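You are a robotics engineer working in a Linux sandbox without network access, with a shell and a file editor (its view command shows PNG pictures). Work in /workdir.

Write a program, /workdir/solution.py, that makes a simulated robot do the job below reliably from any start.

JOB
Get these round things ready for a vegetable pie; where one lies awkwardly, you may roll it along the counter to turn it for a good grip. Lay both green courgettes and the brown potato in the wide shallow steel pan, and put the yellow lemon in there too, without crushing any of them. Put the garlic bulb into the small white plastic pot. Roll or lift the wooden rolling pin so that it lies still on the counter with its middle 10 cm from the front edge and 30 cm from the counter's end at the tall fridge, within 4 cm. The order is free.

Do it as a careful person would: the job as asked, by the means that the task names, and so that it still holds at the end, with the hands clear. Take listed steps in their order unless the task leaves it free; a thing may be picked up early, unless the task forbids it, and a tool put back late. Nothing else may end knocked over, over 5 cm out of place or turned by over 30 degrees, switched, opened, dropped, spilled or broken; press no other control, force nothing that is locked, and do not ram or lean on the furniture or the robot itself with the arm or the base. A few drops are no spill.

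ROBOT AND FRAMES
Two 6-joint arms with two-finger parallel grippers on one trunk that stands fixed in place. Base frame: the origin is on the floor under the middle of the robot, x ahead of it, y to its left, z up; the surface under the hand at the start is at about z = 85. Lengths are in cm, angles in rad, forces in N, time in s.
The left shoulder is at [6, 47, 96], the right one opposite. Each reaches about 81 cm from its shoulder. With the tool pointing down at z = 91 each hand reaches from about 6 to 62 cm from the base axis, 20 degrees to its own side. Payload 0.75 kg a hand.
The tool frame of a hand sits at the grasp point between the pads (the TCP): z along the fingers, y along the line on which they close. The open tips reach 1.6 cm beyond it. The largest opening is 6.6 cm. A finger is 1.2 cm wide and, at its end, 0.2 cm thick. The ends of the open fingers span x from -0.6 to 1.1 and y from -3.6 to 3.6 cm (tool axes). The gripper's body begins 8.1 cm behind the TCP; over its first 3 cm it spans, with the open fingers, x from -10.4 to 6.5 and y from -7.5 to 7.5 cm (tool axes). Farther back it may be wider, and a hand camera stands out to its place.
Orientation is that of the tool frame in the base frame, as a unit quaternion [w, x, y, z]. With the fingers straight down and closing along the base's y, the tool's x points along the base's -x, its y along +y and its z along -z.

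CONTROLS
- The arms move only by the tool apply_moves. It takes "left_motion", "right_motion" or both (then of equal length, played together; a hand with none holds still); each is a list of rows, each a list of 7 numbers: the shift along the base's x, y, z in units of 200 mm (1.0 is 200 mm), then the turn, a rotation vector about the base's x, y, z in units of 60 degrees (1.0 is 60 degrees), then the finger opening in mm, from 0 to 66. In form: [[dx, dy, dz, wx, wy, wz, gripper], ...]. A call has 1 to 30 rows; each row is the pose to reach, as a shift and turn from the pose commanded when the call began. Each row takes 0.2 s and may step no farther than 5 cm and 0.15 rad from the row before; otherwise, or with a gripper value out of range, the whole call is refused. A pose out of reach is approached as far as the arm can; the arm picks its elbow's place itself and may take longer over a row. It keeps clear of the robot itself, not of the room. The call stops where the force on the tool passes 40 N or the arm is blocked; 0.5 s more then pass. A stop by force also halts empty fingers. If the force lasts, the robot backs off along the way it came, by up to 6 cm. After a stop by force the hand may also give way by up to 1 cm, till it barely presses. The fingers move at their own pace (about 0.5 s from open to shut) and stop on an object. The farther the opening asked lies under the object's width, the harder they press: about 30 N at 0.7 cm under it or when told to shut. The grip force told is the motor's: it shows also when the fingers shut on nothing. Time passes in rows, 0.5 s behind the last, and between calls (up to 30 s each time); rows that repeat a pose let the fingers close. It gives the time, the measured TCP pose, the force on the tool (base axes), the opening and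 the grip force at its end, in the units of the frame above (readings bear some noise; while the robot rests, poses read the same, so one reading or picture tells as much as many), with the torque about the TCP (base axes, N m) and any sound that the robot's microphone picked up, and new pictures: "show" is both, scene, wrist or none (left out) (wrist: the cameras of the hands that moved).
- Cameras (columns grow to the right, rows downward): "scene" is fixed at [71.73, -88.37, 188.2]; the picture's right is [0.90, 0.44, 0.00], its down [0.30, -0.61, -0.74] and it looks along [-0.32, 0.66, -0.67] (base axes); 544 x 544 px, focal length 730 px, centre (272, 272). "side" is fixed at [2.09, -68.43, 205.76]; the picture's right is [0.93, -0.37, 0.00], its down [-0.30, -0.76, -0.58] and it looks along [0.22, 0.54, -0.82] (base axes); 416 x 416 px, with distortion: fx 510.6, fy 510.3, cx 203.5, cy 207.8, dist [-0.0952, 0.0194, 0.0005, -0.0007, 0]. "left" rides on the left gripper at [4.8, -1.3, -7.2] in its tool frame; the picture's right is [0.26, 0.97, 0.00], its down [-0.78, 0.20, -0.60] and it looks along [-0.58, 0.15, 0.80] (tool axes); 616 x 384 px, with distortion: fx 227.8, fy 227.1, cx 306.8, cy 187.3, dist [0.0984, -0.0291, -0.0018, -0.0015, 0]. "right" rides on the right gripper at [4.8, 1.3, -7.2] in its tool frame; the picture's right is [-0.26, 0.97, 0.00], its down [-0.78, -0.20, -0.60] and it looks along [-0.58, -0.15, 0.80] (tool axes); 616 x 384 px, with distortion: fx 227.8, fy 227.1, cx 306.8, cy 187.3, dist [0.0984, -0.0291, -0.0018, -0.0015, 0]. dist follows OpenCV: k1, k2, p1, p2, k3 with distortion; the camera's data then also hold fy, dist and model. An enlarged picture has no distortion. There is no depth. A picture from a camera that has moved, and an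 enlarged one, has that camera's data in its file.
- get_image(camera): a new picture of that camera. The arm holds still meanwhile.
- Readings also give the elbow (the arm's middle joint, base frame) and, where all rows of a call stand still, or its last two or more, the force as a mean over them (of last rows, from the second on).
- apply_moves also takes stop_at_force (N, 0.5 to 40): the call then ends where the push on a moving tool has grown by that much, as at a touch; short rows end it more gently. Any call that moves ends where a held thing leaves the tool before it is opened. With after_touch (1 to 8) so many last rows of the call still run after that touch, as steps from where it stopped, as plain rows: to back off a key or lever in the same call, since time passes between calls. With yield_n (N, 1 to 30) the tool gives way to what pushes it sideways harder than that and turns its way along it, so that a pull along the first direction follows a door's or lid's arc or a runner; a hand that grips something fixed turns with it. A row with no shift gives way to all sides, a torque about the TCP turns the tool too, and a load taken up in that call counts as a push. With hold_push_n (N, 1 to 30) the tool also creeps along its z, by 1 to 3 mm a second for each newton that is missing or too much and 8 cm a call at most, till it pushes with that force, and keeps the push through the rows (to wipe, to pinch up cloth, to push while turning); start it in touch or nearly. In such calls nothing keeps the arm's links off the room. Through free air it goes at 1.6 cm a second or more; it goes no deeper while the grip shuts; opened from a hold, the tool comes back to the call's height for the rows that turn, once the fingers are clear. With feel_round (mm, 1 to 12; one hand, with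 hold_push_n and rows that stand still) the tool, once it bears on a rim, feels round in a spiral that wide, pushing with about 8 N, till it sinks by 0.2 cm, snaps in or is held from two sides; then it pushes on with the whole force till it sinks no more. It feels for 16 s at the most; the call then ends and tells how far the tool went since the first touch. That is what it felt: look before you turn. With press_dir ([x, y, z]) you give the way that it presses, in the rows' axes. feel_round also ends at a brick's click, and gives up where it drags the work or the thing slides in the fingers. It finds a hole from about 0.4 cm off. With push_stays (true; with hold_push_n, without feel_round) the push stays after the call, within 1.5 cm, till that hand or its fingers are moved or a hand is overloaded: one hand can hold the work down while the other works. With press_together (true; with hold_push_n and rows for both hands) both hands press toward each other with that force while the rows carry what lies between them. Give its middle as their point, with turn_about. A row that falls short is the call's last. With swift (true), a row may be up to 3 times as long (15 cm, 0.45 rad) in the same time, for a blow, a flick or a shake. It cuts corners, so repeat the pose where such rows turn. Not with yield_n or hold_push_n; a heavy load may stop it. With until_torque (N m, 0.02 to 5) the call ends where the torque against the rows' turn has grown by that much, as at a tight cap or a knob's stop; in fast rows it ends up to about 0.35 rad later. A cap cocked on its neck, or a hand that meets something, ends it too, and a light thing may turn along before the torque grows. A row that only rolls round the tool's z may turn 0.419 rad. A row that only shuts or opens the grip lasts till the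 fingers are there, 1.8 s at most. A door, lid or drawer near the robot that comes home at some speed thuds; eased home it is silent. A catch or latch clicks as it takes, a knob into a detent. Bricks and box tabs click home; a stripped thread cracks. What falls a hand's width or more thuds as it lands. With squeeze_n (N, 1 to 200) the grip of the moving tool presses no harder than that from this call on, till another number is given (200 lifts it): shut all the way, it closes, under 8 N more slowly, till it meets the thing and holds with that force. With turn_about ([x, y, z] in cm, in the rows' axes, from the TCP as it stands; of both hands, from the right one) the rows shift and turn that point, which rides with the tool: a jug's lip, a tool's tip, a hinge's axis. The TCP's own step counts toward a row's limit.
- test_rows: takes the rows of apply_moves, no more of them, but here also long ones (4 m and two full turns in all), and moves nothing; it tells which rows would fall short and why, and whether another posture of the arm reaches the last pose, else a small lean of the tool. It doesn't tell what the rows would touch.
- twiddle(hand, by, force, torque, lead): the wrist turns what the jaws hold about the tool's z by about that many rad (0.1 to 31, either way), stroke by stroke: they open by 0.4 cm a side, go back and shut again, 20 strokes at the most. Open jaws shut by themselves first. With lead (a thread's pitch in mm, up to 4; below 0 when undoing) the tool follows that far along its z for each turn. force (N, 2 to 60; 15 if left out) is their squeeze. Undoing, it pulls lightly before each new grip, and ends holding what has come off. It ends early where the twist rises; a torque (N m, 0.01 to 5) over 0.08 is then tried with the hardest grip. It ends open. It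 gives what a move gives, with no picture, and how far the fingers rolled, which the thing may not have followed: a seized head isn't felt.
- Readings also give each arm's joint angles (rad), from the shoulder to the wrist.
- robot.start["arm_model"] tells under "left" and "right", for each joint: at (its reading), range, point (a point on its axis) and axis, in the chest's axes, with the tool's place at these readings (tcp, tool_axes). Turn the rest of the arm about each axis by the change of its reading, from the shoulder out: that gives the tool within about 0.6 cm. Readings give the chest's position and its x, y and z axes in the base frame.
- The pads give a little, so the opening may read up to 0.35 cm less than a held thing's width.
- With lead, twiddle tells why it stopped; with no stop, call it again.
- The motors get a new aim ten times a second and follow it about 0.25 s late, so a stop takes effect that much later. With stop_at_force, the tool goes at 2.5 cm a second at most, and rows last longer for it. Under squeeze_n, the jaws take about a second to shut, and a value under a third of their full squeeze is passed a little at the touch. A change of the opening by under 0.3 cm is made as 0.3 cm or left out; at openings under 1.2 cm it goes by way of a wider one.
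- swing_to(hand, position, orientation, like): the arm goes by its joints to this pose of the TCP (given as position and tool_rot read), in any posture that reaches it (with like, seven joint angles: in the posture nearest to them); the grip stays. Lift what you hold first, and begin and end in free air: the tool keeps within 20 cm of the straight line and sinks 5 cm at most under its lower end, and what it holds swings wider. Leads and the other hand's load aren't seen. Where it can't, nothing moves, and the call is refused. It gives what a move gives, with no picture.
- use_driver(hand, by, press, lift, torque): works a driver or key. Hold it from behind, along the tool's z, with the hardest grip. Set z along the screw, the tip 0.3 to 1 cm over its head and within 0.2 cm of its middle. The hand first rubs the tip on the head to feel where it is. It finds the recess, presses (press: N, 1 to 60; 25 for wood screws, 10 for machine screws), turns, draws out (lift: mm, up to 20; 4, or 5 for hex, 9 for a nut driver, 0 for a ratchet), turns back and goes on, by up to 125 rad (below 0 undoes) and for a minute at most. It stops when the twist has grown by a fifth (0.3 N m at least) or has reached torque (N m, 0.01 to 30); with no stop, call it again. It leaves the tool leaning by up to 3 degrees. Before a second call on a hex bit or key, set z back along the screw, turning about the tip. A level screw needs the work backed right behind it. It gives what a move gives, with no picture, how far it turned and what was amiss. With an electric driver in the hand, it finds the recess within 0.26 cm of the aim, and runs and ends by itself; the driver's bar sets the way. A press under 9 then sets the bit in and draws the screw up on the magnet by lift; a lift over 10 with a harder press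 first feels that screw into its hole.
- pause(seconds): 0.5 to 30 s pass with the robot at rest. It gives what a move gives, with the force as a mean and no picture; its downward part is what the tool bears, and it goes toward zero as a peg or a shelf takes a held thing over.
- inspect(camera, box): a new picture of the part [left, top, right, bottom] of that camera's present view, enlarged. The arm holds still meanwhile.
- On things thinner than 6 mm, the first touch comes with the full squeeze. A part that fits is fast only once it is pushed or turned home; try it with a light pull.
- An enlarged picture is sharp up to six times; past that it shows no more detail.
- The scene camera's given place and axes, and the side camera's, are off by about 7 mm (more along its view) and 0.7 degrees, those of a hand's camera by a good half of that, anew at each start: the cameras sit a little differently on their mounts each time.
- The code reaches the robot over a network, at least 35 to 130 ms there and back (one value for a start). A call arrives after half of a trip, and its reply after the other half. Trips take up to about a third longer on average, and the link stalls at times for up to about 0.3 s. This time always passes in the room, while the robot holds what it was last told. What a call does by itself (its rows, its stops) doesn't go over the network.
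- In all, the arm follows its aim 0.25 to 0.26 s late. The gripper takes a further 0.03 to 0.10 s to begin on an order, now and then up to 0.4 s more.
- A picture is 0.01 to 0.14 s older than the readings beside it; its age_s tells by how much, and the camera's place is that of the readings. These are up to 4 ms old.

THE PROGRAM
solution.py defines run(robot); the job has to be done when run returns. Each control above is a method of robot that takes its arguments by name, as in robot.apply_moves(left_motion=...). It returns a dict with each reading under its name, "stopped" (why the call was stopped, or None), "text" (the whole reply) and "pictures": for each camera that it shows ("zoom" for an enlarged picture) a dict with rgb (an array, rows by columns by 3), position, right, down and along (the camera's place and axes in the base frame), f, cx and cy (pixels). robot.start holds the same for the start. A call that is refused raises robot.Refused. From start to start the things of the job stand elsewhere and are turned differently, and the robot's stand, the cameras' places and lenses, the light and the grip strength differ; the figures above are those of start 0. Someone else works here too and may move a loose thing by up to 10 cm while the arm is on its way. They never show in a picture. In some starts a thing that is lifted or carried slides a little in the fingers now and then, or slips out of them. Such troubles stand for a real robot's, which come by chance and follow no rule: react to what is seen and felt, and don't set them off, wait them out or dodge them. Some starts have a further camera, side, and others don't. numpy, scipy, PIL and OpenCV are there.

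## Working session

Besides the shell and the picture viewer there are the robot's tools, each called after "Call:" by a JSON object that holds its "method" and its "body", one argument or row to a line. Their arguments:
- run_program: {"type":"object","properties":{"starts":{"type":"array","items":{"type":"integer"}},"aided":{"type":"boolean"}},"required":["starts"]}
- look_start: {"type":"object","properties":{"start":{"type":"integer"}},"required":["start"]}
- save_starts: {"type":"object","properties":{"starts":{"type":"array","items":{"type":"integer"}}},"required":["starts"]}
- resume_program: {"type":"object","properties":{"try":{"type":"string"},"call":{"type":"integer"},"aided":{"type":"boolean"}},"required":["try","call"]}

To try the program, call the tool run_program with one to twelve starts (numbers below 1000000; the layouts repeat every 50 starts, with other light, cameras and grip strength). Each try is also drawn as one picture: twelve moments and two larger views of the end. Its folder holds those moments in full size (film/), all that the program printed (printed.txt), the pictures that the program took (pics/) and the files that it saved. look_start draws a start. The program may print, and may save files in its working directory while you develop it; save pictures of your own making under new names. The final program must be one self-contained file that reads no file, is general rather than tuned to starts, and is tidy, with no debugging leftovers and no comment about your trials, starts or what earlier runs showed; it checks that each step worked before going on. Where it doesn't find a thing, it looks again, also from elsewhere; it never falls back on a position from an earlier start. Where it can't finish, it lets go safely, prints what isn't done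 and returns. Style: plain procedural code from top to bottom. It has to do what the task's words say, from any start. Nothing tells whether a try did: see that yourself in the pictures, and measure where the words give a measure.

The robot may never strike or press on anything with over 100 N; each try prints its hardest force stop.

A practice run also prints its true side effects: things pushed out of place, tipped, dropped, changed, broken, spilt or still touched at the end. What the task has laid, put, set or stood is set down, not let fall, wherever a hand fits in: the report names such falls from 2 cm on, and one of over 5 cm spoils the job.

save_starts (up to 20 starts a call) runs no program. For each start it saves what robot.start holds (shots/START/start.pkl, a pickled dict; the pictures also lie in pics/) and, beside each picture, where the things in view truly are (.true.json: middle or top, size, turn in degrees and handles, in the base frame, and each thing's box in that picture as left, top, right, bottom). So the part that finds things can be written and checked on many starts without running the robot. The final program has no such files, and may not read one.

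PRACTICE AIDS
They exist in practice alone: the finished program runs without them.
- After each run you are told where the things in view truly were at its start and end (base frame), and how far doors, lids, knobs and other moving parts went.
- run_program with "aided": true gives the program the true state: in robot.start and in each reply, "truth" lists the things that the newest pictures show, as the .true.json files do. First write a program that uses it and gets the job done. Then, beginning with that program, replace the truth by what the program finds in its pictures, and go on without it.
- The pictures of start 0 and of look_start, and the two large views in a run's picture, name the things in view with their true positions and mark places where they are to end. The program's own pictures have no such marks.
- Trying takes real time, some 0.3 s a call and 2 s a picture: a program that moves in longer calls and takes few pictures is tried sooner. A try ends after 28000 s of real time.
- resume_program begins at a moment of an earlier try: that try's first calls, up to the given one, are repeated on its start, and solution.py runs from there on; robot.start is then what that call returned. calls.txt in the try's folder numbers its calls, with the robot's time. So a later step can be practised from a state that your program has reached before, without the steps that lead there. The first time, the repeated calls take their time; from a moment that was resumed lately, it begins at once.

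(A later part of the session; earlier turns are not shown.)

```bash
cd /workdir; cat dev/p_4_move.py dev/p_5_look.py dev/p_6_act.py
```

```text
# ---------------------------------------------------------------- moving the arms

def hand_pose(job, hand):
    return np.r_[job.reading[hand + "_position"], (tool_rotation(job.reading, hand) * DOWN.inv()).as_euler("ZXY")]


def wrist_of(hand, pose):
    """From the shoulder to the wrist."""
    return pose[:3] + pose_rotation(pose).apply([0, 0, -WRIST]) - SHOULDERS[hand]


def within(hand, pose, reach):
    """The pose, drawn in level toward the shoulder till the wrist is no farther from it than reach."""
    wrist = wrist_of(hand, pose)
    excess = np.linalg.norm(wrist[:2]) - np.sqrt(reach ** 2 - wrist[2] ** 2)
    return np.r_[pose[:2] - unit(wrist[:2]) * max(excess, 0), pose[2:]]


def lifted(hand, pose, rise):
    """The pose straight above, or on an arc about the shoulder where the arm is nearly straight."""
    reach = max(np.linalg.norm(wrist_of(hand, pose)), EASY_REACH - 0.5) + 0.05 * rise
    return within(hand, pose + [0, 0, rise, 0, 0, 0], min(reach, ARM - 0.7))


def backed_off(hand, pose, distance):
    back = np.r_[pose[:3] + pose_rotation(pose).apply([0, 0, -distance]), pose[3:]]
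    return within(hand, back, max(np.linalg.norm(wrist_of(hand, pose)), EASY_REACH))


def arm_angles(hand, pose):
    """The upper arm's rise and the elbow's bend."""
    wrist = wrist_of(hand, pose)
    bend = 2 * np.arccos(min(np.linalg.norm(wrist) / ARM, 1))
    return np.arcsin(unit(wrist)[2]) + bend / 2, bend


def arch(hand, pose):
    """Two poses by which to get out to a pose at which the arm is nearly straight, or none if it is not.

    Going straight out or in there, the friction of shoulder and elbow adds up to a reading that stops the arm;
    over this arch the two joints turn against each other."""
    wrist = wrist_of(hand, pose)
    if np.linalg.norm(wrist) < EASY_REACH + 0.3:
        return []
    foot = within(hand, pose, EASY_REACH)
    rise, bend = arm_angles(hand, foot)[0] + 0.025, arm_angles(hand, pose)[1] - 0.05
    top = ARM * np.cos(bend / 2) * (np.cos(rise - bend / 2) * unit(wrist * [1, 1, 0]) + np.sin(rise - bend / 2) * UP)
    return [foot, np.r_[pose[:3] + top - wrist, pose[3:]]]


def swing(hand, start, end, step):
    """Poses after start up to end that swing about the shoulder, start and stop softly, and lie a row apart."""
    ends = np.array([start, end], float)
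    wrists = np.array([wrist_of(hand, pose) for pose in ends])
    bearing = np.arctan2(wrists[:, 1], wrists[:, 0])
    polar = np.c_[bearing, np.linalg.norm(wrists[:, :2], axis=1), wrists[:, 2], wrap(ends[:, 3] - bearing), ends[:, 4:]]
    for count in range(2, 200):
        speeds = np.minimum(np.minimum(np.arange(1, count + 1), np.arange(count, 0, -1)), 3)
        rows = polar[0] + (polar[1] - polar[0]) * np.r_[0, np.cumsum(speeds)][:, None] / speeds.sum()
        poses = np.c_[SHOULDERS[hand] + rows[:, 1:2] * heading(rows[:, 0]) + rows[:, 2:3] * UP,
                      rows[:, 0] + rows[:, 3], rows[:, 4:]]
        turns = pose_rotation(poses)
        poses[:, :3] += turns.apply([0, 0, WRIST])
        if (np.linalg.norm(np.diff(poses[:, :3], axis=0), axis=1).max() < step
                and (turns[1:] * turns[:-1].inv()).magnitude().max() < min(0.05 * step, 0.14)):
            break
    return poses[1:]


def play(job, hand, waypoints, step, show="none"):
    """Commands a hand through the waypoints. False if it was stopped."""
    starts = [job.aim[hand]] + waypoints
    poses = np.vstack([swing(hand, start, end, step) for start, end in zip(starts, waypoints)])
    for first in range(0, len(poses), 22):
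        part, aim = poses[first:first + 22], job.aim[hand]
        turns = (pose_rotation(part) * pose_rotation(aim).inv()).as_rotvec()
        rows = np.c_[(part[:, :3] - aim[:3]) / 20, turns / np.radians(60), np.full(len(part), 10 * job.opening[hand])]
        job.reading = job.robot.apply_moves(**{hand + "_motion": rows.tolist()},
                                            show=show if first + 22 >= len(poses) else "none")
        job.aim[hand] = hand_pose(job, hand) if job.reading["stopped"] else part[-1]
        if job.reading["stopped"]:
            return False
    return True


def travel(job, hand, pose, step=4.0, show="none"):
    """Moves a hand through free air to a pose, with further tries if it is stopped."""
    for slower in (1, 0.6, 0.4):
        if play(job, hand, arch(hand, job.aim[hand])[::-1] + arch(hand, pose) + [pose], slower * step, show):
            return True
        if job.opening[hand] == 0 and job.reading[hand + "_opening"] < 2:
            break
    return False


def creep(job, hand, pose, step=1.0, show="none"):
    """Moves a hand a short way to a pose, making up for how far it now lies off its command."""
    miss = pose - hand_pose(job, hand)
    return play(job, hand, [within(hand, job.aim[hand] + np.r_[miss[:3], wrap(miss[3:])], ARM - 0.3)], step, show)


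def rise_to(job, hand, height, show="none"):
    """Takes a hand up to a height, unless it is there already."""
    for _ in range(3):
        aim = job.aim[hand]
        if aim[2] > height - 0.5 or play(job, hand, [lifted(hand, aim, height - aim[2])], 1.5, show):
            return True
    return False


def set_fingers(job, hand, opening, **options):
    job.opening[hand] = float(np.clip(opening, 0, WIDEST))
    rows = [[0] * 6 + [10 * job.opening[hand]]] * 3
    job.reading = job.robot.apply_moves(**{hand + "_motion": rows}, show="none", **options)


def park(job, hand):
    """Takes an empty hand up and back to where it hides nothing from the scene camera."""
    side = np.sign(SHOULDERS[hand][1])
    rise_to(job, hand, CLEAR)
    job.opening[hand] = WIDEST
    travel(job, hand, np.array([7, 26 * side, 112, -side * np.pi / 2, 0, 0]))


# ---------------------------------------------------------------- looking

def zoom(job, middle, half):
    """An enlarged scene picture of what lies within half of a point."""
    scene = job.robot.start["pictures"]["scene"]
    size = np.array(scene["rgb"].shape[1::-1])
    reach = min(half * scene["f"] / ((middle - scene["position"]) @ scene["along"]), size.min() / 2 - 1)
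    centre = np.clip(project(scene, middle), reach, size - reach)
    box = np.r_[centre - reach, centre + reach].astype(int).tolist()
    return job.robot.inspect(camera="scene", box=box)["pictures"]["zoom"]


def calibrate(job):
    """Finds how the cameras sit on their mounts, from where they show the fingertips."""
    eye, sightings = job.robot.start["pictures"]["scene"]["position"], []
    for hand in HANDS:
        side, readings, seen = np.sign(SHOULDERS[hand][1]), [job.robot.start], 0
        for x, y in ((44, 22), (36, 8), (34, 28), (50, 32)):
            place = np.array([x, side * y, CLEAR + 2])
            bearing = azimuth(hand, place)
            yaw = bearing + np.clip(wrap(np.arctan2(place[1] - eye[1], x - eye[0]) - bearing), -1.9, 1.9)
            if seen == 2 or not travel(job, hand, np.r_[place, yaw, 0, 0], show="wrist"):
                continue
            readings.append(job.reading)
            first = zoom(job, place, 11)
            set_fingers(job, hand, 0)
            shut, second = job.reading, zoom(job, place, 11)
            set_fingers(job, hand, WIDEST)
            pixel = fingertip_pixel(hand, readings[-1], shut, first, second)
            if pixel is not None:
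                sightings.append((second, fingertips(shut, hand), pixel))
                seen += 1
        job.mount[hand] = mount_error(readings, hand)
        park(job, hand)
    job.scene_error = scene_error(sightings)


def scene_views(job, tiles=()):
    pictures = [job.robot.get_image(camera="scene")["pictures"]["scene"]]
    pictures += [zoom(job, np.array([x, y, TOP + 2]), 27) for x, y in tiles]
    return [make_view(adjusted(picture, *job.scene_error)) for picture in pictures]


# ---------------------------------------------------------------- taking and setting down

def is_holding(job, hand, kind):
    return job.opening[hand] == 0 and job.reading[hand + "_opening"] > 2 * KINDS[kind]["radius"] - 1.5


def pose_on(kind, spot, like, opening, offset=None):
    """The pose that holds a thing at the spot, with the tilt of a planned pose."""
    angles = like[3:] + [0 if kind == "garlic" else wrap(spot[3] - like[3], np.pi), 0, 0]
    return holding_poses(kind, spot[None], angles[None], opening, offset)[0][0]


def take(job, name, hand, grasp):
    """Comes down on a thing, checking by the hand's camera where it is, and grips it. True if it is held."""
    kind, others = KIND_OF[name], others_than(name, job.things)
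    for opening in np.linspace(WIDEST, min(2 * KINDS[kind]["radius"] + 1, WIDEST), 4):
        if crowding(grasp[:3] + pose_rotation(grasp).apply(hand_points(opening))[None], 0, others)[0] < 0.5:
            break
    if not (travel(job, hand, backed_off(hand, grasp, 13), show="wrist") and look_closely(job, name, hand)):
        return False
    job.opening[hand] = opening
    grasp = pose_on(kind, job.things[name], grasp, opening)
    if not (creep(job, hand, backed_off(hand, grasp, 4.5), 2, "wrist") and look_closely(job, name, hand)):
        return False
    grasp = pose_on(kind, job.things[name], grasp, opening)
    for distance in (3, 1.2, 0):
        if not creep(job, hand, backed_off(hand, grasp, distance)):
            return False
    set_fingers(job, hand, 0, squeeze_n=KINDS[kind]["squeeze"])
    return is_holding(job, hand, kind)


def carrying_height(job, name, hand, end, offset):
    """The least of a few heights at which the hand and what it holds pass over all else on the way to end."""
    start = hand_pose(job, hand)
    for height in (TOP + 8, TOP + 11, CLEAR, CLEAR + 2):
        poses = swing(hand, lifted(hand, start, height - start[2]), lifted(hand, end, height - end[2]), 2)
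        axes = pose_rotation(poses).as_matrix()
        middles, radii = beads(KIND_OF[name], np.c_[poses[:, :3] + axes @ offset, poses[:, 3]])
        fingers = poses[:, None, :3] + hand_points(6) @ axes.transpose(0, 2, 1)
        points, radii = np.hstack([middles, fingers]), np.r_[radii, np.zeros(fingers.shape[1])]
        if all((clearance(kind, spot, points) - radii).min() > 4 for kind, spot in others_than(name, job.things)):
            break
    return height


def carry(job, name, hand, end, offset, facing=False):
    """Lifts the held thing and brings it over a pose, or facing it. False if it is lost or the arm is stopped."""
    kind, height = KIND_OF[name], carrying_height(job, name, hand, end, offset)
    above = backed_off(hand, end, (height - end[2]) / np.cos(end[5])) if facing else lifted(hand, end, height - end[2])
    return (rise_to(job, hand, height + 1) and is_holding(job, hand, kind)
            and travel(job, hand, above, 2.5, "wrist") and is_holding(job, hand, kind))


def lower(job, hand, pose):
    """Comes down to a pose in short steps till it is there or meets something. True if it got nearly there."""
    lagged = False
    for rise in (7, 4.5, 2.7, 1.2, 0):
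        if hand_pose(job, hand)[2] > pose[2] + rise + 0.2:
            stopped = not creep(job, hand, lifted(hand, pose, rise))
            lags = stopped or hand_pose(job, hand)[2] > pose[2] + rise + 0.9
            if lags and lagged:
                break
            lagged = lags
    return hand_pose(job, hand)[2] < pose[2] + 2


def let_go(job, hand, gap):
    set_fingers(job, hand, job.reading[hand + "_opening"] + gap)
    rise_to(job, hand, hand_pose(job, hand)[2] + 8, "wrist")


def do_transfer(job, name, hand, grasp, release, spot, **_):
    """Takes a thing to a spot; where that fails with the thing in hand, it is put back. True if it got there."""
    kind = KIND_OF[name]
    if not take(job, name, hand, grasp):
        set_fingers(job, hand, job.opening[hand] or 2 * KINDS[kind]["radius"] + 1)
        return False
    grasp = hand_pose(job, hand)
    offset = pose_rotation(grasp).inv().apply(job.things[name][:3] - grasp[:3]) * [1, 0, 1]
    into_pot = np.array_equal(spot, job.things["pot"])
    if not into_pot:
        release = pose_on(kind, spot, release, job.reading[hand + "_opening"] + 1, offset)
    if carry(job, name, hand, release, offset, into_pot) and check_place(job) and lower(job, hand, release) and is_holding(job, hand, kind):
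        let_go(job, hand, 0.5 if into_pot else 1.0)
        job.things[name] = spot.copy()
        return True
    if is_holding(job, hand, kind):
        if not carry(job, name, hand, grasp, offset):
            grasp = np.r_[hand_pose(job, hand)[:2], grasp[2], hand_pose(job, hand)[3:]]
        lower(job, hand, grasp)
        let_go(job, hand, 1.0)
    return False
```

```bash
cd /workdir; cat dev/p_2_find.py
```

```text
# ---------------------------------------------------------------- finding things in a picture

def make_view(picture, covered=None):
    """The picture with its colours balanced, its edges, and a mask of what the robot covers."""
    rgb = cv2.GaussianBlur(picture["rgb"].astype(np.float32) / 255, (0, 0), 0.8)
    hsv = cv2.cvtColor(rgb, cv2.COLOR_RGB2HSV)
    covered = np.zeros(rgb.shape[:2], np.uint8) if covered is None else covered
    neutral = (hsv[..., 1] < 0.3) & (hsv[..., 2] > 0.2) & (hsv[..., 2] < 0.9) & (covered == 0)
    grey = np.median(rgb[neutral], 0) if neutral.any() else np.full(3, 0.5)
    balanced = (rgb * (grey.mean() / grey) ** np.clip((1 - rgb) / 0.15, 0, 1)).astype(np.float32)
    lab = cv2.cvtColor(np.clip(balanced, 0, 1), cv2.COLOR_RGB2Lab)
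    gradient = (cv2.Sobel(lab, -1, 1, 0) + 1j * cv2.Sobel(lab, -1, 0, 1)) / 4
    slope = np.linalg.norm(gradient, axis=2).astype(np.float32)
    lie = (gradient ** 2).sum(2) / (slope ** 2 + 1e-6)
    covered = cv2.copyMakeBorder(covered[3:-3, 3:-3], 3, 3, 3, 3, cv2.BORDER_CONSTANT, value=1)
    return {**picture, "hsv": cv2.cvtColor(balanced, cv2.COLOR_RGB2HSV), "lab": lab, "grey": grey.mean(),
            "edges": np.maximum(slope - cv2.blur(slope, (7, 7)) * 0.8, 0), "lie": np.dstack([lie.real, lie.imag]),
            "free": 1 - covered.astype(np.float32)}


def colour_mask(view, kind):
    """How well each pixel suits the kind's colour, from 0 to 1."""
    hue, saturation, value = np.moveaxis(view["hsv"], 2, 0)
    if KINDS[kind]["hue"] is None:
        lightest = {"pan": 0.3, "pot": 0.8, "garlic": 1.2}[kind] * view["grey"]
        return (np.clip((0.3 - saturation) / 0.08, 0, 1) * np.clip(value / lightest, 0, 1) ** 2).astype(np.float32)
    low, high = KINDS[kind]["hue"]
    return (np.clip(np.minimum(hue - low, high - hue) / 4 + 0.5, 0, 1)
            * np.clip((saturation - KINDS[kind]["saturation"]) / 0.1 + 0.5, 0, 1)).astype(np.float32)


def profile(kind, count):
    """Rows (place on the axis, radius, direction) that go round a lying thing."""
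    half, radius = KINDS[kind]["half"], KINDS[kind]["radius"]
    if half < 5:
        turn = np.linspace(0, 2 * np.pi, count, endpoint=False)
        return np.c_[(half - radius) * np.cos(turn), np.full(count, radius), turn]
    if kind == "courgette":
        places = np.linspace(-8.3, 8.3, count // 3)
        radii = radius - 0.4 * (places / 8.3) ** 2
        ends = [(8.5, 1.65, turn) for turn in np.linspace(-1, 1, count // 6)]
    else:
        places = np.r_[np.linspace(-11.5, 11.5, count // 3), -18.5, -16, 16, 18.5]
        radii = np.where(np.abs(places) < 12.5, radius, 1.15)
        ends = [(19.3, 1.1, turn) for turn in (-0.4, 0, 0.4)] + [(11.2, 2.6, turn) for turn in (-0.8, 0.8)]
    one_side = np.vstack([np.c_[places, radii, np.full(len(places), np.pi / 2)], ends])
    return np.vstack([one_side, one_side * [-1, 1, 1] + [0, 0, np.pi]])


def rims(kind, count):
    """Rows (x, y, z, outward direction) along the edges of a vessel, from the middle of its rim."""
    if kind == "pot":
        turn = np.linspace(0, 2 * np.pi, count, endpoint=False)
        return np.vstack([np.c_[radius * heading(turn[::skip])[:, :2], 0 * turn[::skip] + z, turn[::skip]]
                          for radius, z, skip in ((POT_RADIUS, 0, 1), (3.4, TOP - POT_RIM, 3))])
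    rows = []
    for length, width, z, share in ((16.25, 13.25, 0, 10), (15.15, 12.1, 0, 10), (14, 11, 0.4 + TOP - PAN_RIM, 20)):
        for along in np.linspace(-0.8, 0.8, count // share):
            rows += [(length, along * width, z, 0), (-length, along * width, z, np.pi),
                     (along * length, width, z, np.pi / 2), (along * length, -width, z, -np.pi / 2)]
    return np.array(rows)


def outline(kind, spots, eye, count):
    """Points on the outline of a thing at each of the spots, seen from eye, and their outward directions."""
    middle, yaw = spots[..., None, :3], spots[..., None, 3]
    if kind in ("pan", "pot"):
        x, y, z, turn = rims(kind, count).T
        points = middle + x[:, None] * heading(yaw) + y[:, None] * heading(yaw + np.pi / 2) + z[:, None] * UP
        return points, unit(np.cross(points - eye, heading(yaw + turn + np.pi / 2)))
    place, radius, turn = profile(kind, count).T[..., None]
    core = middle + place * heading(yaw)
    across = unit(np.cross(heading(yaw), core - eye))
    normals = np.cos(turn) * unit(np.cross(core - eye, across)) + np.sin(turn) * across
    return core + radius * normals, normals


def visible(view, points, pan):
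    """1 for points that are in the picture and hidden by neither the robot nor the pan."""
    seen = sample(view["free"], project(view, points))
    if pan is None:
        return seen
    ray = view["position"] - points
    at_rim = points + ray * np.maximum(PAN_RIM - points[..., 2:], 0) / np.maximum(ray[..., 2:], 1)
    return seen * (np.sign(pan_distance(pan, points)) * pan_distance(pan, at_rim) > 0.9)


def likely_spots(view, kind, mask, box, pan, number):
    """The most promising distinct spots for a thing within box (x from, x to, y from, y to)."""
    half, radius = KINDS[kind]["half"], KINDS[kind]["radius"]
    step = 1.5 if kind == "pan" else 0.7 if half == radius else 1.0
    places = grid(np.arange(box[0], box[1], step), np.arange(box[2], box[3], step))
    places = np.c_[places, resting_height(kind, places, pan)]
    pixels = project(view, places)
    within = ((pixels > 0) & (pixels < mask.shape[::-1])).all(1)
    if not within.any():
        return []
    scale = view["f"] / np.median(np.linalg.norm(places[within] - view["position"], axis=1))

    def spread(image, cm):
        return cv2.dilate(image, cv2.getStructuringElement(cv2.MORPH_ELLIPSE, (2 * int(cm * scale + 0.5) + 1,) * 2))

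    coloured = KINDS[kind]["hue"] is not None
    core = cv2.blur(mask, (int(scale) + 1,) * 2)
    places = places[within & (sample(spread(core, 2) if coloured else core, pixels) > 0.7 * (kind != "pot") * (kind != "pan"))]
    yaws = [0.0] if half == radius else np.linspace(0, np.pi, 4 if half < 5 else 24, endpoint=False)
    strength = np.clip(3 * view["edges"] / KINDS[kind]["contrast"], 0, 1)
    blur = 0.35 * step * scale
    edges = cv2.GaussianBlur((strength[..., None] * view["lie"]).astype(np.float32), (0, 0), blur) * max(blur, 1)
    spots, scores = np.zeros((0, 4)), np.zeros(0)
    for yaw in yaws:
        tried = np.c_[places, np.full(len(places), yaw)]
        points, normals = outline(kind, tried, view["position"], 24)
        pixels = project(view, points)
        across, down = np.moveaxis(unit(project(view, points + 0.1 * normals) - pixels), -1, 0)
        evidence = np.minimum((sample(edges, pixels) * np.stack([across ** 2 - down ** 2, 2 * across * down], -1)).sum(-1), 1)
        if coloured:
            evidence = (evidence / 2 + sample(mask, project(view, points - 0.4 * radius * normals))
                        - sample(mask, project(view, points + normals)) / 2)
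        seen = visible(view, points, pan)
        spots = np.vstack([spots, tried])
        scores = np.r_[scores, (evidence * seen).sum(-1) / np.maximum(seen.sum(-1), 0.6 * seen.shape[-1])]
    chosen = []
    while len(chosen) < number and scores.size and scores.max() > 0.1:
        chosen.append(spots[scores.argmax()])
        scores[np.linalg.norm(spots[:, :2] - chosen[-1][:2], axis=1) < 2.1] = 0
    return chosen


def fit_outline(view, kind, mask, spot, pan):
    """Moves a spot till the thing's outline lies on edges in the picture. Gives (score from 0 to 1, spot)."""
    spot, slack = spot.copy(), KINDS[kind]["slack"]
    pitch = max(0.08, 0.6 * np.linalg.norm(spot[:3] - view["position"]) / view["f"])
    offsets = pitch * np.arange(-int(1.5 / pitch) - 5, int(1.5 / pitch) + 6)
    for width in (1.2, 0.9, 0.7, 1.5 * slack, 1.5 * slack, 1.5 * slack):
        points, normals = outline(kind, spot, view["position"], 60)
        pixels = project(view, points[:, None] + offsets[:, None] * normals[:, None])
        lab, colour = sample(view["lab"], pixels), sample(mask, pixels)
        change = np.linalg.norm(lab[:, 4:] - lab[:, :-4], axis=2)
        sharpness = np.maximum(change[:, 3:-3] - np.minimum(change[:, :-6], change[:, 6:]), 0)
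        suits = colour[:, 1:-9] * (1 - 0.6 * colour[:, 9:-1] * (KINDS[kind]["hue"] is not None))
        strength = sharpness / KINDS[kind]["contrast"]
        best = (np.sqrt(strength) * suits * np.exp(-0.5 * (offsets[5:-5] / width) ** 2)).argmax(1)
        miss = offsets[5:-5][best]
        seen = visible(view, points, pan)
        weight = seen * (np.minimum(strength, 1) * suits)[np.arange(len(best)), best]
        swing = (np.cross(UP, points - spot[:3]) * normals).sum(1)
        if KINDS[kind]["half"] < 5:
            turn = profile(kind, 60)[:, 2] if kind != "pot" else 0 * swing
            swing = (KINDS[kind]["half"] - KINDS[kind]["radius"]) * np.sin(2 * turn)
        slopes = np.c_[normals[:, :2], swing]
        weighted = slopes.T * weight / (1 + (miss / width) ** 2)
        spot[[0, 1, 3]] += np.linalg.solve(weighted @ slopes + 0.2 * np.eye(3), weighted @ miss)
        spot[2] = resting_height(kind, spot[:2], pan)
    score = (weight * np.exp(-0.5 * (miss / slack) ** 2)).sum() / max(seen.sum(), 0.6 * len(seen))
    if kind not in ("pan", "pot"):
        inner = points - 0.5 * profile(kind, 60)[:, 1:2] * normals
        score *= np.average(sample(mask, project(view, inner)), weights=visible(view, inner, pan) + 1e-6)
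    return score * (0.8 + 0.2 * seen.mean()), spot


def find(views, kind, box, pan=None, known=(), guesses=()):
    """The best (score, spot) for a thing in any of the views, leaving out the known (kind, spot) things."""
    best = (0.0, None)
    for view in views:
        taken = [outline(other, spot, view["position"], 24)[0] for other, spot in known]
        mask = colour_mask(view, kind) * (1 - painted(view, taken)) * view["free"]
        for spot in list(guesses) + likely_spots(view, kind, mask, box, pan, 4 if KINDS[kind]["hue"] else 10):
            score, spot = fit_outline(view, kind, mask, spot, pan)
            if score > best[0] and box[0] < spot[0] < box[1] and box[2] < spot[1] < box[3]:
                best = (score, spot)
    return best


def find_corner(view):
    """The spot where the counter's front edge meets its end on the left; its yaw points into the counter."""
    def lines(depths, span, across):
        found = []
        for yaw in np.radians(np.arange(-5, 5.1, 0.5)):
            points = (depths[:, None, None] * heading(yaw + across) + span[:, None] * heading(yaw + np.pi / 2 - across)
                      + TOP * UP)
            pixels = project(view, points)
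            lab = sample(view["lab"], pixels)
            change = np.linalg.norm(lab[4:] - lab[:-4], axis=2)
            sharpness = change[3:-3] - np.minimum(change[:-6], change[6:])
            seen = sample(view["free"], pixels[5:-5])
            found.append((np.clip(sharpness / 8, 0, 1) * seen).sum(1) / np.maximum(seen.sum(1), len(span) / 2))
        return np.array(found), depths[5:-5], np.radians(np.arange(-5, 5.1, 0.5))

    def strong_peaks(strength):
        padded = np.pad(strength, 4)
        return [i for i in range(len(strength))
                if strength[i] >= padded[i:i + 9].max() and strength[i] > max(0.35, 0.7 * strength.max())]

    strength, depths, yaws = lines(np.arange(14, 46, 0.2), np.arange(-45, 45, 0.5), 0)
    peaks = strong_peaks(strength.max(0))
    if not peaks:
        return None
    front, yaw = depths[peaks[-1]], yaws[strength[:, peaks[-1]].argmax()]
    strength, depths, _ = lines(np.arange(30, 85, 0.25), front + np.arange(1, 40, 0.5), np.pi / 2)
    peaks = strong_peaks(strength[np.abs(yaws - yaw) < 0.02].max(0))
    if not peaks:
        return None
    return np.r_[front * heading(yaw) + depths[peaks[0]] * heading(yaw + np.pi / 2) + TOP * UP, yaw]
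```

```bash
cd /workdir; cat dev/p_3_plan.py
```

```text
# ---------------------------------------------------------------- planning

def pose_rotation(poses):
    return Rotation.from_euler("ZXY", poses[..., 3:]) * DOWN


def azimuth(hand, places):
    return np.arctan2(places[..., 1] - SHOULDERS[hand][1], places[..., 0] - SHOULDERS[hand][0])


def stretch(hand, positions, pointing):
    """Distance from the shoulder to the wrist."""
    return np.linalg.norm(positions - WRIST * pointing - SHOULDERS[hand], axis=-1)


def strain(far):
    """Cost of having the wrist so far from the shoulder."""
    return np.where(far < REACH, 2.5 * np.exp(np.minimum(far - REACH, 0) / 1.1) + np.maximum(23 - far, 0) / 2, NEVER)


def others_than(name, things):
    return [(KIND_OF[other], spot) for other, spot in things.items() if other != name]


def hand_points(opening):
    """Points on the outside of the fingers and of the gripper's body, in tool axes."""
    points = []
    for side in (-1, 1):
        for height in (0, 1.2, 2.4, 3.6, 4.8, 6.4):
            taper = min(height, 4.8)
            points += [(x, side * (opening / 2 + 0.15 + 0.47 * taper), TIP - height)
                       for x in (-0.3 - 0.19 * taper, 0.8 + 0.21 * taper)]
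        points += [(2.2, side * 7.5, -8.1), (-2.2, side * 7.5, -8.1), (3, side * 3.5, -8.1), (6.3, side * 2, -7.8),
                   (4.6, side * 2, -6.6), (-10.4, side * 3, -8.1), (-6, side * 3, -8.1)]
    return np.array(points)


def girth(kind, along):
    """Radius of a thing at a distance from its middle."""
    return np.where(np.abs(along) > 14, 1.2, KINDS[kind]["radius"])


def beads(kind, spots):
    """Middles and radii of balls that fill a thing at each of the spots."""
    core = KINDS[kind]["half"] - KINDS[kind]["radius"] + 1.4 * (kind == "rolling pin")
    along = np.linspace(-core, core, 1 + int(np.ceil(core / 1.4)) + (core > 0))
    return spots[..., None, :3] + along[:, None] * heading(spots[..., None, 3]), girth(kind, 1.15 * along)


def clearance(kind, spot, points, inside=False):
    """How far points stay from a thing and from all that is under it; inside: from the pan's walls."""
    if kind in ("pan", "pot"):
        rise, rounding = points[..., 2] - spot[2], 0
        if kind == "pot":
            level = np.linalg.norm(points[..., :2] - spot[:2], axis=-1) - POT_RADIUS - 0.1
        else:
            level = pan_distance(spot, points)
            level = np.where(inside, 0.2 * np.minimum(rise, 0) - level, level) - 0.55
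    else:
        x, y, rise = np.moveaxis(points - spot[..., :3], -1, 0)
        cos, sin = np.cos(spot[..., 3]), np.sin(spot[..., 3])
        along = x * cos + y * sin
        rounding = girth(kind, along)
        level = np.hypot(np.maximum(np.abs(along) + rounding - KINDS[kind]["half"], 0), y * cos - x * sin)
    return np.hypot(np.maximum(level, 0), np.maximum(rise, 0)) + np.minimum(np.maximum(level, rise), 0) - rounding


def tightness(gap):
    """Cost of passing something by this gap."""
    return 3 * np.exp(-np.maximum(gap, -1) / 0.5) + 10 * np.maximum(-1 - gap, 0)


def crowding(points, radii, others):
    """Cost of rows of balls, each row being one piece that comes down among the other things."""
    cost = np.zeros(len(points))
    for kind, spot in others:
        inside = kind == "pan" and pan_distance(spot, points[:, :1]) < 0
        gap = (clearance(kind, spot, points, inside) - radii).min(1)
        cost += tightness(gap + LEEWAY * (kind in VEGETABLES))
    return cost


def holding_poses(kind, spots, angles, opening, offset=None):
    """Poses with the given angles that hold a thing at the spots, and how far each is raised to spare the tips.

    offset is the place of the thing's middle in tool axes."""
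    axes = pose_rotation(np.c_[np.zeros_like(angles), angles]).as_matrix()
    if offset is None:
        offset = [0.25, 0, KINDS[kind]["grip"] - KINDS[kind]["height"]]
    positions = spots[:, :3] - axes @ offset
    lowest = positions[:, 2] + (axes[:, 2] @ hand_points(opening).T).min(1)
    raised = np.maximum(spots[:, 2] - KINDS[kind]["height"] + 0.5 - lowest, 0)
    return np.c_[positions + raised[:, None] * UP, angles], axes, raised


def holds(kind, spots, hand, others):
    """For each spot and each of PITCHES, the cost and the pose of the hand's best hold on a thing there."""
    opening = 2 * KINDS[kind]["radius"] + 1
    tilts = grid(PITCHES, ROLLS, [0, np.pi])
    each, tilt = np.repeat(spots, len(tilts), 0), np.tile(tilts, (len(spots), 1))
    angles = np.c_[each[:, 3] + tilt[:, 2], tilt[:, 1], tilt[:, 0]]
    poses, axes, raised = holding_poses(kind, each, angles, opening)
    twist = np.abs(wrap(poses[:, 3] - azimuth(hand, poses)))
    cost = (strain(stretch(hand, poses[:, :3], axes[:, :, 2])) + 2 * raised ** 2
            + 3 * poses[:, 5] ** 2 + 8 * poses[:, 4] ** 2 + 3 * np.maximum(twist - 1.6, 0) ** 2)
    usable = (twist < 2.3) & (cost < NEVER)
    points = poses[usable, None, :3] + hand_points(opening) @ axes[usable].transpose(0, 2, 1)
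    cost[usable] += crowding(points, 0, others)
    cost = np.where(usable, cost, NEVER).reshape(len(spots), len(PITCHES), -1)
    best = cost.argmin(2)[..., None, None]
    return cost.min(2), np.take_along_axis(poses.reshape(*cost.shape, 6), best, 2)[:, :, 0]


def picks(kind, spot, hand, others):
    """For each of PITCHES, the cost and the pose of the hand's best grasp on a thing where it lies."""
    turns = np.arange(0, np.pi, np.pi / 12) if kind == "garlic" else np.zeros(1)
    cost, poses = holds(kind, spot + turns[:, None] * [0, 0, 0, 1], hand, others)
    return cost.min(0), poses[cost.argmin(0), np.arange(len(PITCHES))]


def repitching(kind):
    """Cost of taking a thing up at one pitch and setting it down at another."""
    lever = KINDS[kind]["half"] - KINDS[kind]["radius"] + 0.8
    return (lever * (PITCHES[:, None] - PITCHES)) ** 2


def routes(kind, spot, ends, end_costs, others):
    """The cost of bringing a thing to each of the ends in one go, with the hand and its two poses for it."""
    found = []
    for hand in HANDS:
        pick_costs, pick_poses = picks(kind, spot, hand, others)
        costs, poses = end_costs[hand]
        total = (pick_costs[:, None] + repitching(kind) + costs[:, None]).reshape(len(ends), -1)
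        first, second = np.divmod(total.argmin(1), len(PITCHES))
        found.append((total.min(1), pick_poses[first], poses[np.arange(len(ends)), second]))
    side = (found[1][0] < found[0][0]).astype(int)
    return (side, *(np.array(column)[side, np.arange(len(ends))] for column in zip(*found)))


def placings(kind, spots, others, extra=0):
    """For each hand, the costs and poses of setting a thing down at the spots."""
    room = crowding(*beads(kind, spots), others) + extra
    table = {}
    for hand in HANDS:
        costs, poses = np.full((len(spots), len(PITCHES)), NEVER), np.zeros((len(spots), len(PITCHES), 6))
        tried = (room < 25) & (np.linalg.norm(spots[:, :2] - SHOULDERS[hand][:2], axis=1) < 73)
        if tried.any():
            costs[tried], poses[tried] = holds(kind, spots[tried], hand, others)
        table[hand] = (costs + room[:, None], poses)
    return table


def pan_spots(kind, pan, step):
    """Spots all over the floor of the pan."""
    x, y, yaw = grid(np.arange(-11, 11.1, step), np.arange(-8, 8.1, step),
                     np.arange(0, np.pi, np.pi / (12 if kind == "courgette" else 6))).T
    places = pan[:3] + x[:, None] * heading(pan[3]) + y[:, None] * heading(pan[3] + np.pi / 2)
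    spots = np.c_[places[:, :2], resting_height(kind, places, pan), pan[3] + yaw]
    return spots[crowding(*beads(kind, spots), [("pan", pan)]) < 3]


def share_pan(things):
    """A spot in the pan for each vegetable, so that all have room; those in it stay unless they block it."""
    pan = things["pan"]
    tables, options = {}, []
    for name in FOR_PAN:
        kind, spot = KIND_OF[name], things[name]
        if kind not in tables:
            spots = pan_spots(kind, pan, 1.0 if kind == "courgette" else 1.33)
            tables[kind] = spots, placings(kind, spots, [("pan", pan)])
        spots, table = tables[kind]
        _, cost, _, poses = routes(kind, spot, spots, table, [("pan", pan)])
        for costs, held in table.values():
            relayed = costs.min(1) + RELAY + 3 < cost
            cost[relayed] = costs.min(1)[relayed] + RELAY + 3
            poses[relayed] = held[relayed, costs.argmin(1)[relayed]]
        kept = np.argsort(cost + np.random.default_rng(0).uniform(0, 4, len(cost)))[:400]
        tips = hand_points(2 * KINDS[kind]["radius"] + 1)[[2, 3, 6, 7, 21, 22, 25, 26]]
        fingers = poses[kept, None, :3] + tips @ pose_rotation(poses[kept]).as_matrix().transpose(0, 2, 1)
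        spots, cost = spots[kept], cost[kept]
        if pan_distance(pan, spot) < 0:
            spots, cost = np.vstack([spot, spots]), np.r_[0, cost + 2 * RELAY]
            fingers = np.vstack([fingers[:1] + 50 * UP, fingers])
        options.append((kind, spots, cost, fingers))
    clash = {}
    for i, (kind, spots, _, fingers) in enumerate(options):
        middles, radii = beads(kind, spots)
        points = np.hstack([middles, fingers]).astype(np.float32)
        radii = np.r_[radii, np.zeros(fingers.shape[1])].astype(np.float32)
        for j, (other, places, _, _) in enumerate(options):
            if i != j:
                gaps = clearance(other, places[:, None, None].astype(np.float32), points) - radii
                clash[i, j] = tightness(gaps.min(2) + LEEWAY)
                if pan_distance(pan, things[FOR_PAN[i]]) < 0 and pan_distance(pan, things[FOR_PAN[j]]) < 0:
                    clash[i, j][0, 0] = 0
    clash = {(i, j): np.maximum(clash[i, j], clash[j, i].T) for i, j in clash}
    order = range(len(options))
    choice = [np.random.default_rng(i).integers(len(options[i][2]), size=800) for i in order]
    for i in 4 * list(order):
        choice[i] = (options[i][2] + sum(clash[i, j][choice[j]] for j in order if j != i)).argmin(1)
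    total = sum(options[i][2][choice[i]] + sum(clash[i, j][choice[j], choice[i]] for j in range(i)) for i in order)
    DEBUG['pan']=total.min()
    return {name: options[i][1][choice[i][total.argmin()]] for i, name in enumerate(FOR_PAN)}


def pot_placings(pot):
    """For each hand, the costs and poses that put the fingertips just inside the pot."""
    table = {}
    for hand in HANDS:
        pitches = np.linspace(-0.7, 0, 15)
        angles = np.c_[np.full(len(pitches), azimuth(hand, pot)), 0 * pitches, pitches]
        axes = pose_rotation(np.c_[np.zeros_like(angles), angles]).as_matrix()
        poses = np.c_[pot[:3] - axes @ [0.25, 0, TIP - POT_DIP], angles]
        costs = strain(stretch(hand, poses[:, :3], axes[:, :, 2])) + 5 * pitches ** 2
        nearest = np.abs(PITCHES - pitches[costs.argmin()]).argmin()
        table[hand] = (np.where(np.arange(len(PITCHES)) == nearest, costs.min(), NEVER)[None],
                       np.tile(poses[costs.argmin()], (1, len(PITCHES), 1)))
    return table


def pin_goal(corner):
    return corner[:3] + 10 * heading(corner[3]) - 30 * heading(corner[3] + np.pi / 2)


def is_done(name, things, corner):
    spot = things[name]
    if name == "rolling pin":
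        return np.linalg.norm(spot[:2] - pin_goal(corner)[:2]) < 2.5
    if name == "garlic":
        return np.linalg.norm(spot[:2] - things["pot"][:2]) < 3.5
    return pan_distance(things["pan"], spot) < 0


def counter_spots(kind, corner, pan, ys):
    """Spots on the front part of the counter where a thing may be put down for a while."""
    x, y, yaw = grid(corner[0] + np.arange(6, 32, 2), ys, np.arange(0, np.pi, np.pi / 12)).T
    spots = np.c_[x, y, np.full(len(x), TOP + KINDS[kind]["height"]), yaw]
    middles = beads(kind, spots)[0]
    overhang = 7 * (kind == "rolling pin")
    return spots[(middles[..., 0].min(1) > corner[0] + 5 - overhang) & (middles[..., 0].max(1) < corner[0] + 36)
                 & (middles[..., 1].max(1) < corner[1] - 6) & (pan_distance(pan, spots) > 0)]


def transfer(name, spots, table, things):
    """The cheapest way to take a thing to one of the spots in one go."""
    sides, costs, grasps, releases = routes(KIND_OF[name], things[name], spots, table, others_than(name, things))
    best = costs.argmin()
    return dict(name=name, cost=costs[best], hand=HANDS[sides[best]], grasp=grasps[best], release=releases[best],
                spot=spots[best])


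def next_transfer(things, corner):
    """The best next step: a thing to its place, else to where a hand can take it on, else out of the pin's way."""
    pan, goal = things["pan"], pin_goal(corner)
    shares = share_pan(things) if not all(is_done(name, things, corner) for name in FOR_PAN) else {}
    steps, waiting = [], []
    for name in MOVABLE:
        kind = KIND_OF[name]
        if is_done(name, things, corner) and np.array_equal(shares.get(name, things[name]), things[name]):
            continue
        others = others_than(name, things)
        if name == "garlic":
            ends, table = things["pot"][None], pot_placings(things["pot"])
        elif name == "rolling pin":
            x, y, turn = grid(np.arange(-1.5, 1.6, 0.5), [-1, 0, 1], np.arange(-0.6, 0.61, 0.1)).T
            ends = np.c_[goal[0] + x, goal[1] + y, 0 * x + TOP + KINDS[kind]["height"], corner[3] + np.pi / 2 + turn]
            table = placings(kind, ends, others, 0.6 * (x ** 2 + y ** 2) + 4 * turn ** 2)
        else:
            ends = shares[name][None]
            table = placings(kind, ends, others)
        steps.append(transfer(name, ends, table, things))
        waiting.append((name, others, np.min([costs.min(0) for costs, _ in table.values()], 0), table))
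    if min(step["cost"] for step in steps) < EASY:
        return min(steps, key=lambda step: step["cost"] + 4 * (step["name"] == "rolling pin"))
    for name, others, _, final in waiting:
        kind = KIND_OF[name]
        spots = counter_spots(kind, corner, pan, np.arange(-24, 25, 2))
        if name in FOR_PAN:
            spots = np.vstack([spots, pan_spots(kind, pan, 2)])
        table = placings(kind, spots, others)
        onward = np.min([(table[hand][0][:, :, None] + repitching(kind) + final[hand][0].min(0)).min((1, 2))
                         for hand in HANDS], 0)
        table = {hand: (costs + onward[:, None] + RELAY, poses) for hand, (costs, poses) in table.items()}
        steps.append({**transfer(name, spots, table, things), "relay": 1})
    return min(steps, key=lambda step: step["cost"])
```

```bash
cd /workdir; cat dev/tail_truth.py dev/common.py dev/t_log.py dev/build.sh
```

```text
import pickle, time
class Spy:
    def __init__(s,r): s.want=None; s.r=r; s.log=[]; s.tag=''; s.start=r.start; s.Refused=r.Refused; s.T={}; s.keep('start',r.start,{})
    def keep(s,n,r,k):
        r=dict(r); r['tag']=s.tag; r['call']=n; r['args']=k; r['want']=getattr(s,'want',None)
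        r['pictures']={c:dict(v,rgb=cv2.imencode('.jpg',v['rgb'],[cv2.IMWRITE_JPEG_QUALITY,98,cv2.IMWRITE_JPEG_SAMPLING_FACTOR,cv2.IMWRITE_JPEG_SAMPLING_FACTOR_444])[1]) for c,v in r.get('pictures',{}).items()}; s.log.append(r)
    def __getattr__(s,n):
        def f(**k):
            r=getattr(s.r,n)(**k); s.keep(n,r,k)
            if r.get('stopped'): print('STOP',len(s.log)-1,s.tag,r['stopped'][:70])
            return r
        return f
def _wanting(f):
    def g(job,hand,pose,*a,**k):
        job.robot.want=(hand,np.array(pose,float)); r=f(job,hand,pose,*a,**k); job.robot.want=None; return r
    return g
creep,travel=_wanting(creep),_wanting(travel)
NAMES={'wide steel pan':'pan','deli pot':'pot','unpeeled potato':'potato'}
def absorb(job,T):
    C=[t for t in T if t['name']=='courgette']
    if len(C)==2 and 'second courgette' in job.things:
        d=lambda a,b:sum(np.linalg.norm(job.things[m][:2]-t['centre'][:2]) for m,t in zip(FOR_PAN,(a,b)))
        if d(*C)>d(*C[::-1]): C=C[::-1]
    if len(C)==2: T=[t for t in T if t['name']!='courgette']+[dict(t,name=m) for m,t in zip(FOR_PAN,C)]
    for t in T:
        n=NAMES.get(t['name'],t['name'])
        if n=='courgette':
            if 'first courgette' not in job.things: n='first courgette'
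            elif 'second courgette' not in job.things: n='second courgette'
            else: n=min(FOR_PAN[:2],key=lambda m:np.linalg.norm(job.things[m][:2]-t['centre'][:2]))
        if n in KIND_OF: job.things[n]=np.r_[t['centre'][:2],t['centre'][2] if n in MOVABLE else 85+KINDS[n]['height'],np.radians(t['yaw'])]
        if n=='cooled counter top': job.corner=np.array([t['top'][0]-41,t['top'][1]+95,85,0.])
def check_place(job):
    job.robot.log[-1]['look']='above'; job.robot.get_image(camera='scene'); job.robot.log[-1]['look']='above scene'; return True
def look_closely(job,name,hand):
    job.robot.log[-1]['look']='close'
    absorb(job,job.reading['truth']); return True
def run(robot):
    from types import SimpleNamespace
    robot=Spy(robot); job=SimpleNamespace(robot=robot,reading=robot.start,opening=dict(left=6.6,right=6.6),things={}); job.aim={h:hand_pose(job,h) for h in HANDS}
    try:
        for h in HANDS[::-1]: park(job,h)
        job.mount={}; robot.tag='cal'; calibrate(job); robot.log[0]['cal']=(job.scene_error,job.mount)
        robot.tag='search'
        for h,sd in(('left',1),('right',-1)):
            job.opening[h]=0
            for x,y in((30,38),(38,18)): travel(job,h,np.array([x,sd*y,108,azimuth(h,np.array([x,sd*y])),0,.3]),show='wrist')
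            park(job,h)
        for k in range(12):
            robot.tag='survey'; scene_views(job,((44,36),(48,0),(42,-34))); absorb(job,robot.log[-4]['truth']); robot.log[-4]['look']='survey'
            if all(is_done(n,job.things,job.corner) for n in MOVABLE): break
            st=next_transfer(job.things,job.corner); robot.tag=st['name']; robot.log[-1]['step']=st; robot.log[-1]['things']=dict(job.things)
            ok=do_transfer(job,**st); print(f"{st['name'][:3]}{'*'*st.get('relay',0)}:{st['hand'][0]}{st['cost']:.1f}"+('' if ok else f' FAIL@{len(robot.log)}'),end=' ')
            robot.tag='park'; park(job,st['hand'])
    finally: pickle.dump(robot.log,open('log.pkl','wb'))
import json,pickle,glob,numpy as np,cv2
def load(i):
    d=pickle.load(open(f'/workdir/shots/{i}/start.pkl','rb'))
    seen={}
    for f in glob.glob(f'/workdir/shots/{i}/pics/*.true.json'):
        for t in json.load(open(f))['things']:
            seen[(t['name'],tuple(t.get('centre',t.get('top'))))]=t
    return d,list(seen.values())
from scipy.spatial.transform import Rotation as Rot
from mont import mont
def quat(q): return Rot.from_quat([q[1],q[2],q[3],q[0]])
def project(p,P):
    P=np.asarray(P,float)-p['position']
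    z=P@p['along']; x=P@p['right']/z; y=P@p['down']/z
    if 'dist' in p:
        k1,k2,p1,p2,k3=p['dist']; r=x*x+y*y; g=1+k1*r+k2*r*r
        x,y=x*g+2*p1*x*y+p2*(r+2*x*x),y*g+p1*(r+2*y*y)+2*p2*x*y
    return np.stack([p['f']*x+p['cx'],p.get('fy',p['f'])*y+p['cy']],-1)
def ray(p,u,v): return p['along']+p['right']*(u-p['cx'])/p['f']+p['down']*(v-p['cy'])/p['f']
def corner(T):
    c=[t for t in T if t['name']=='cooled counter top'][0]; return np.array([c['top'][0]-41,c['top'][1]+95])
def flat(p,x0,x1,y0,y1,z,s):
    X,Y=np.meshgrid(np.arange(x0,x1,1/s),np.arange(y0,y1,1/s),indexing='ij')
    u=project(p,np.stack([X,Y,X*0+z],-1)).astype(np.float32)-.5
    return cv2.remap(p['rgb'],u[...,0],u[...,1],cv2.INTER_LINEAR)
def loadlog(path):
    log=pickle.load(open(path,'rb'))
    for r in log:
        for p in r['pictures'].values():
            if p['rgb'].ndim<3: p['rgb']=cv2.imdecode(p['rgb'],1)
    return log
def tagged(log,tag): return [r for r in log if r['tag'].startswith(tag)]
import sys; sys.path.insert(0,'/workdir/dev')
from common import *
import sol as S
from types import SimpleNamespace as NS
np.set_printoptions(precision=1,suppress=True,linewidth=200)
L=pickle.load(open(f'runs/{sys.argv[1]}/log.pkl','rb'))
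for a in sys.argv[2:]:
  lo,hi=map(int,a.split('-'))
  for i in range(lo,min(hi+1,len(L))):
    r=L[i]
    if r['call']!='apply_moves': print(i,r['call'],r['tag']); continue
    h='left' if 'left_motion' in r['args'] else 'right'; p=S.hand_pose(NS(reading=r),h); rows=np.array(r['args'][h+'_motion'])
    far=S.stretch(h,p[:3],S.pose_rotation(p).apply([0,0,1]))
    e=(p-r['want'][1]) if r['want'] is not None else None
    print(i,r['tag'][:6],h[0],len(rows),'d',rows[-1,:3]*20,'at',p[:3],np.degrees(p[3:]).round(),f'far {far:.1f}','err',*( (e[:3],np.degrees(S.wrap(e[3:]))) if e is not None else ''),'F',np.round(r[h+'_contact_force']),'op',r[h+'_opening'],r[h+'_finger_force'],'STOP' if r['stopped'] else '',r.get('sound','') or '')
#!/bin/bash
# usage: build.sh [tail]  -> solution.py (with optional dev tail) and dev/sol.py (importable)
cd /workdir; cat dev/p_*.py > dev/sol.py; cat dev/sol.py $1 > solution.py
```

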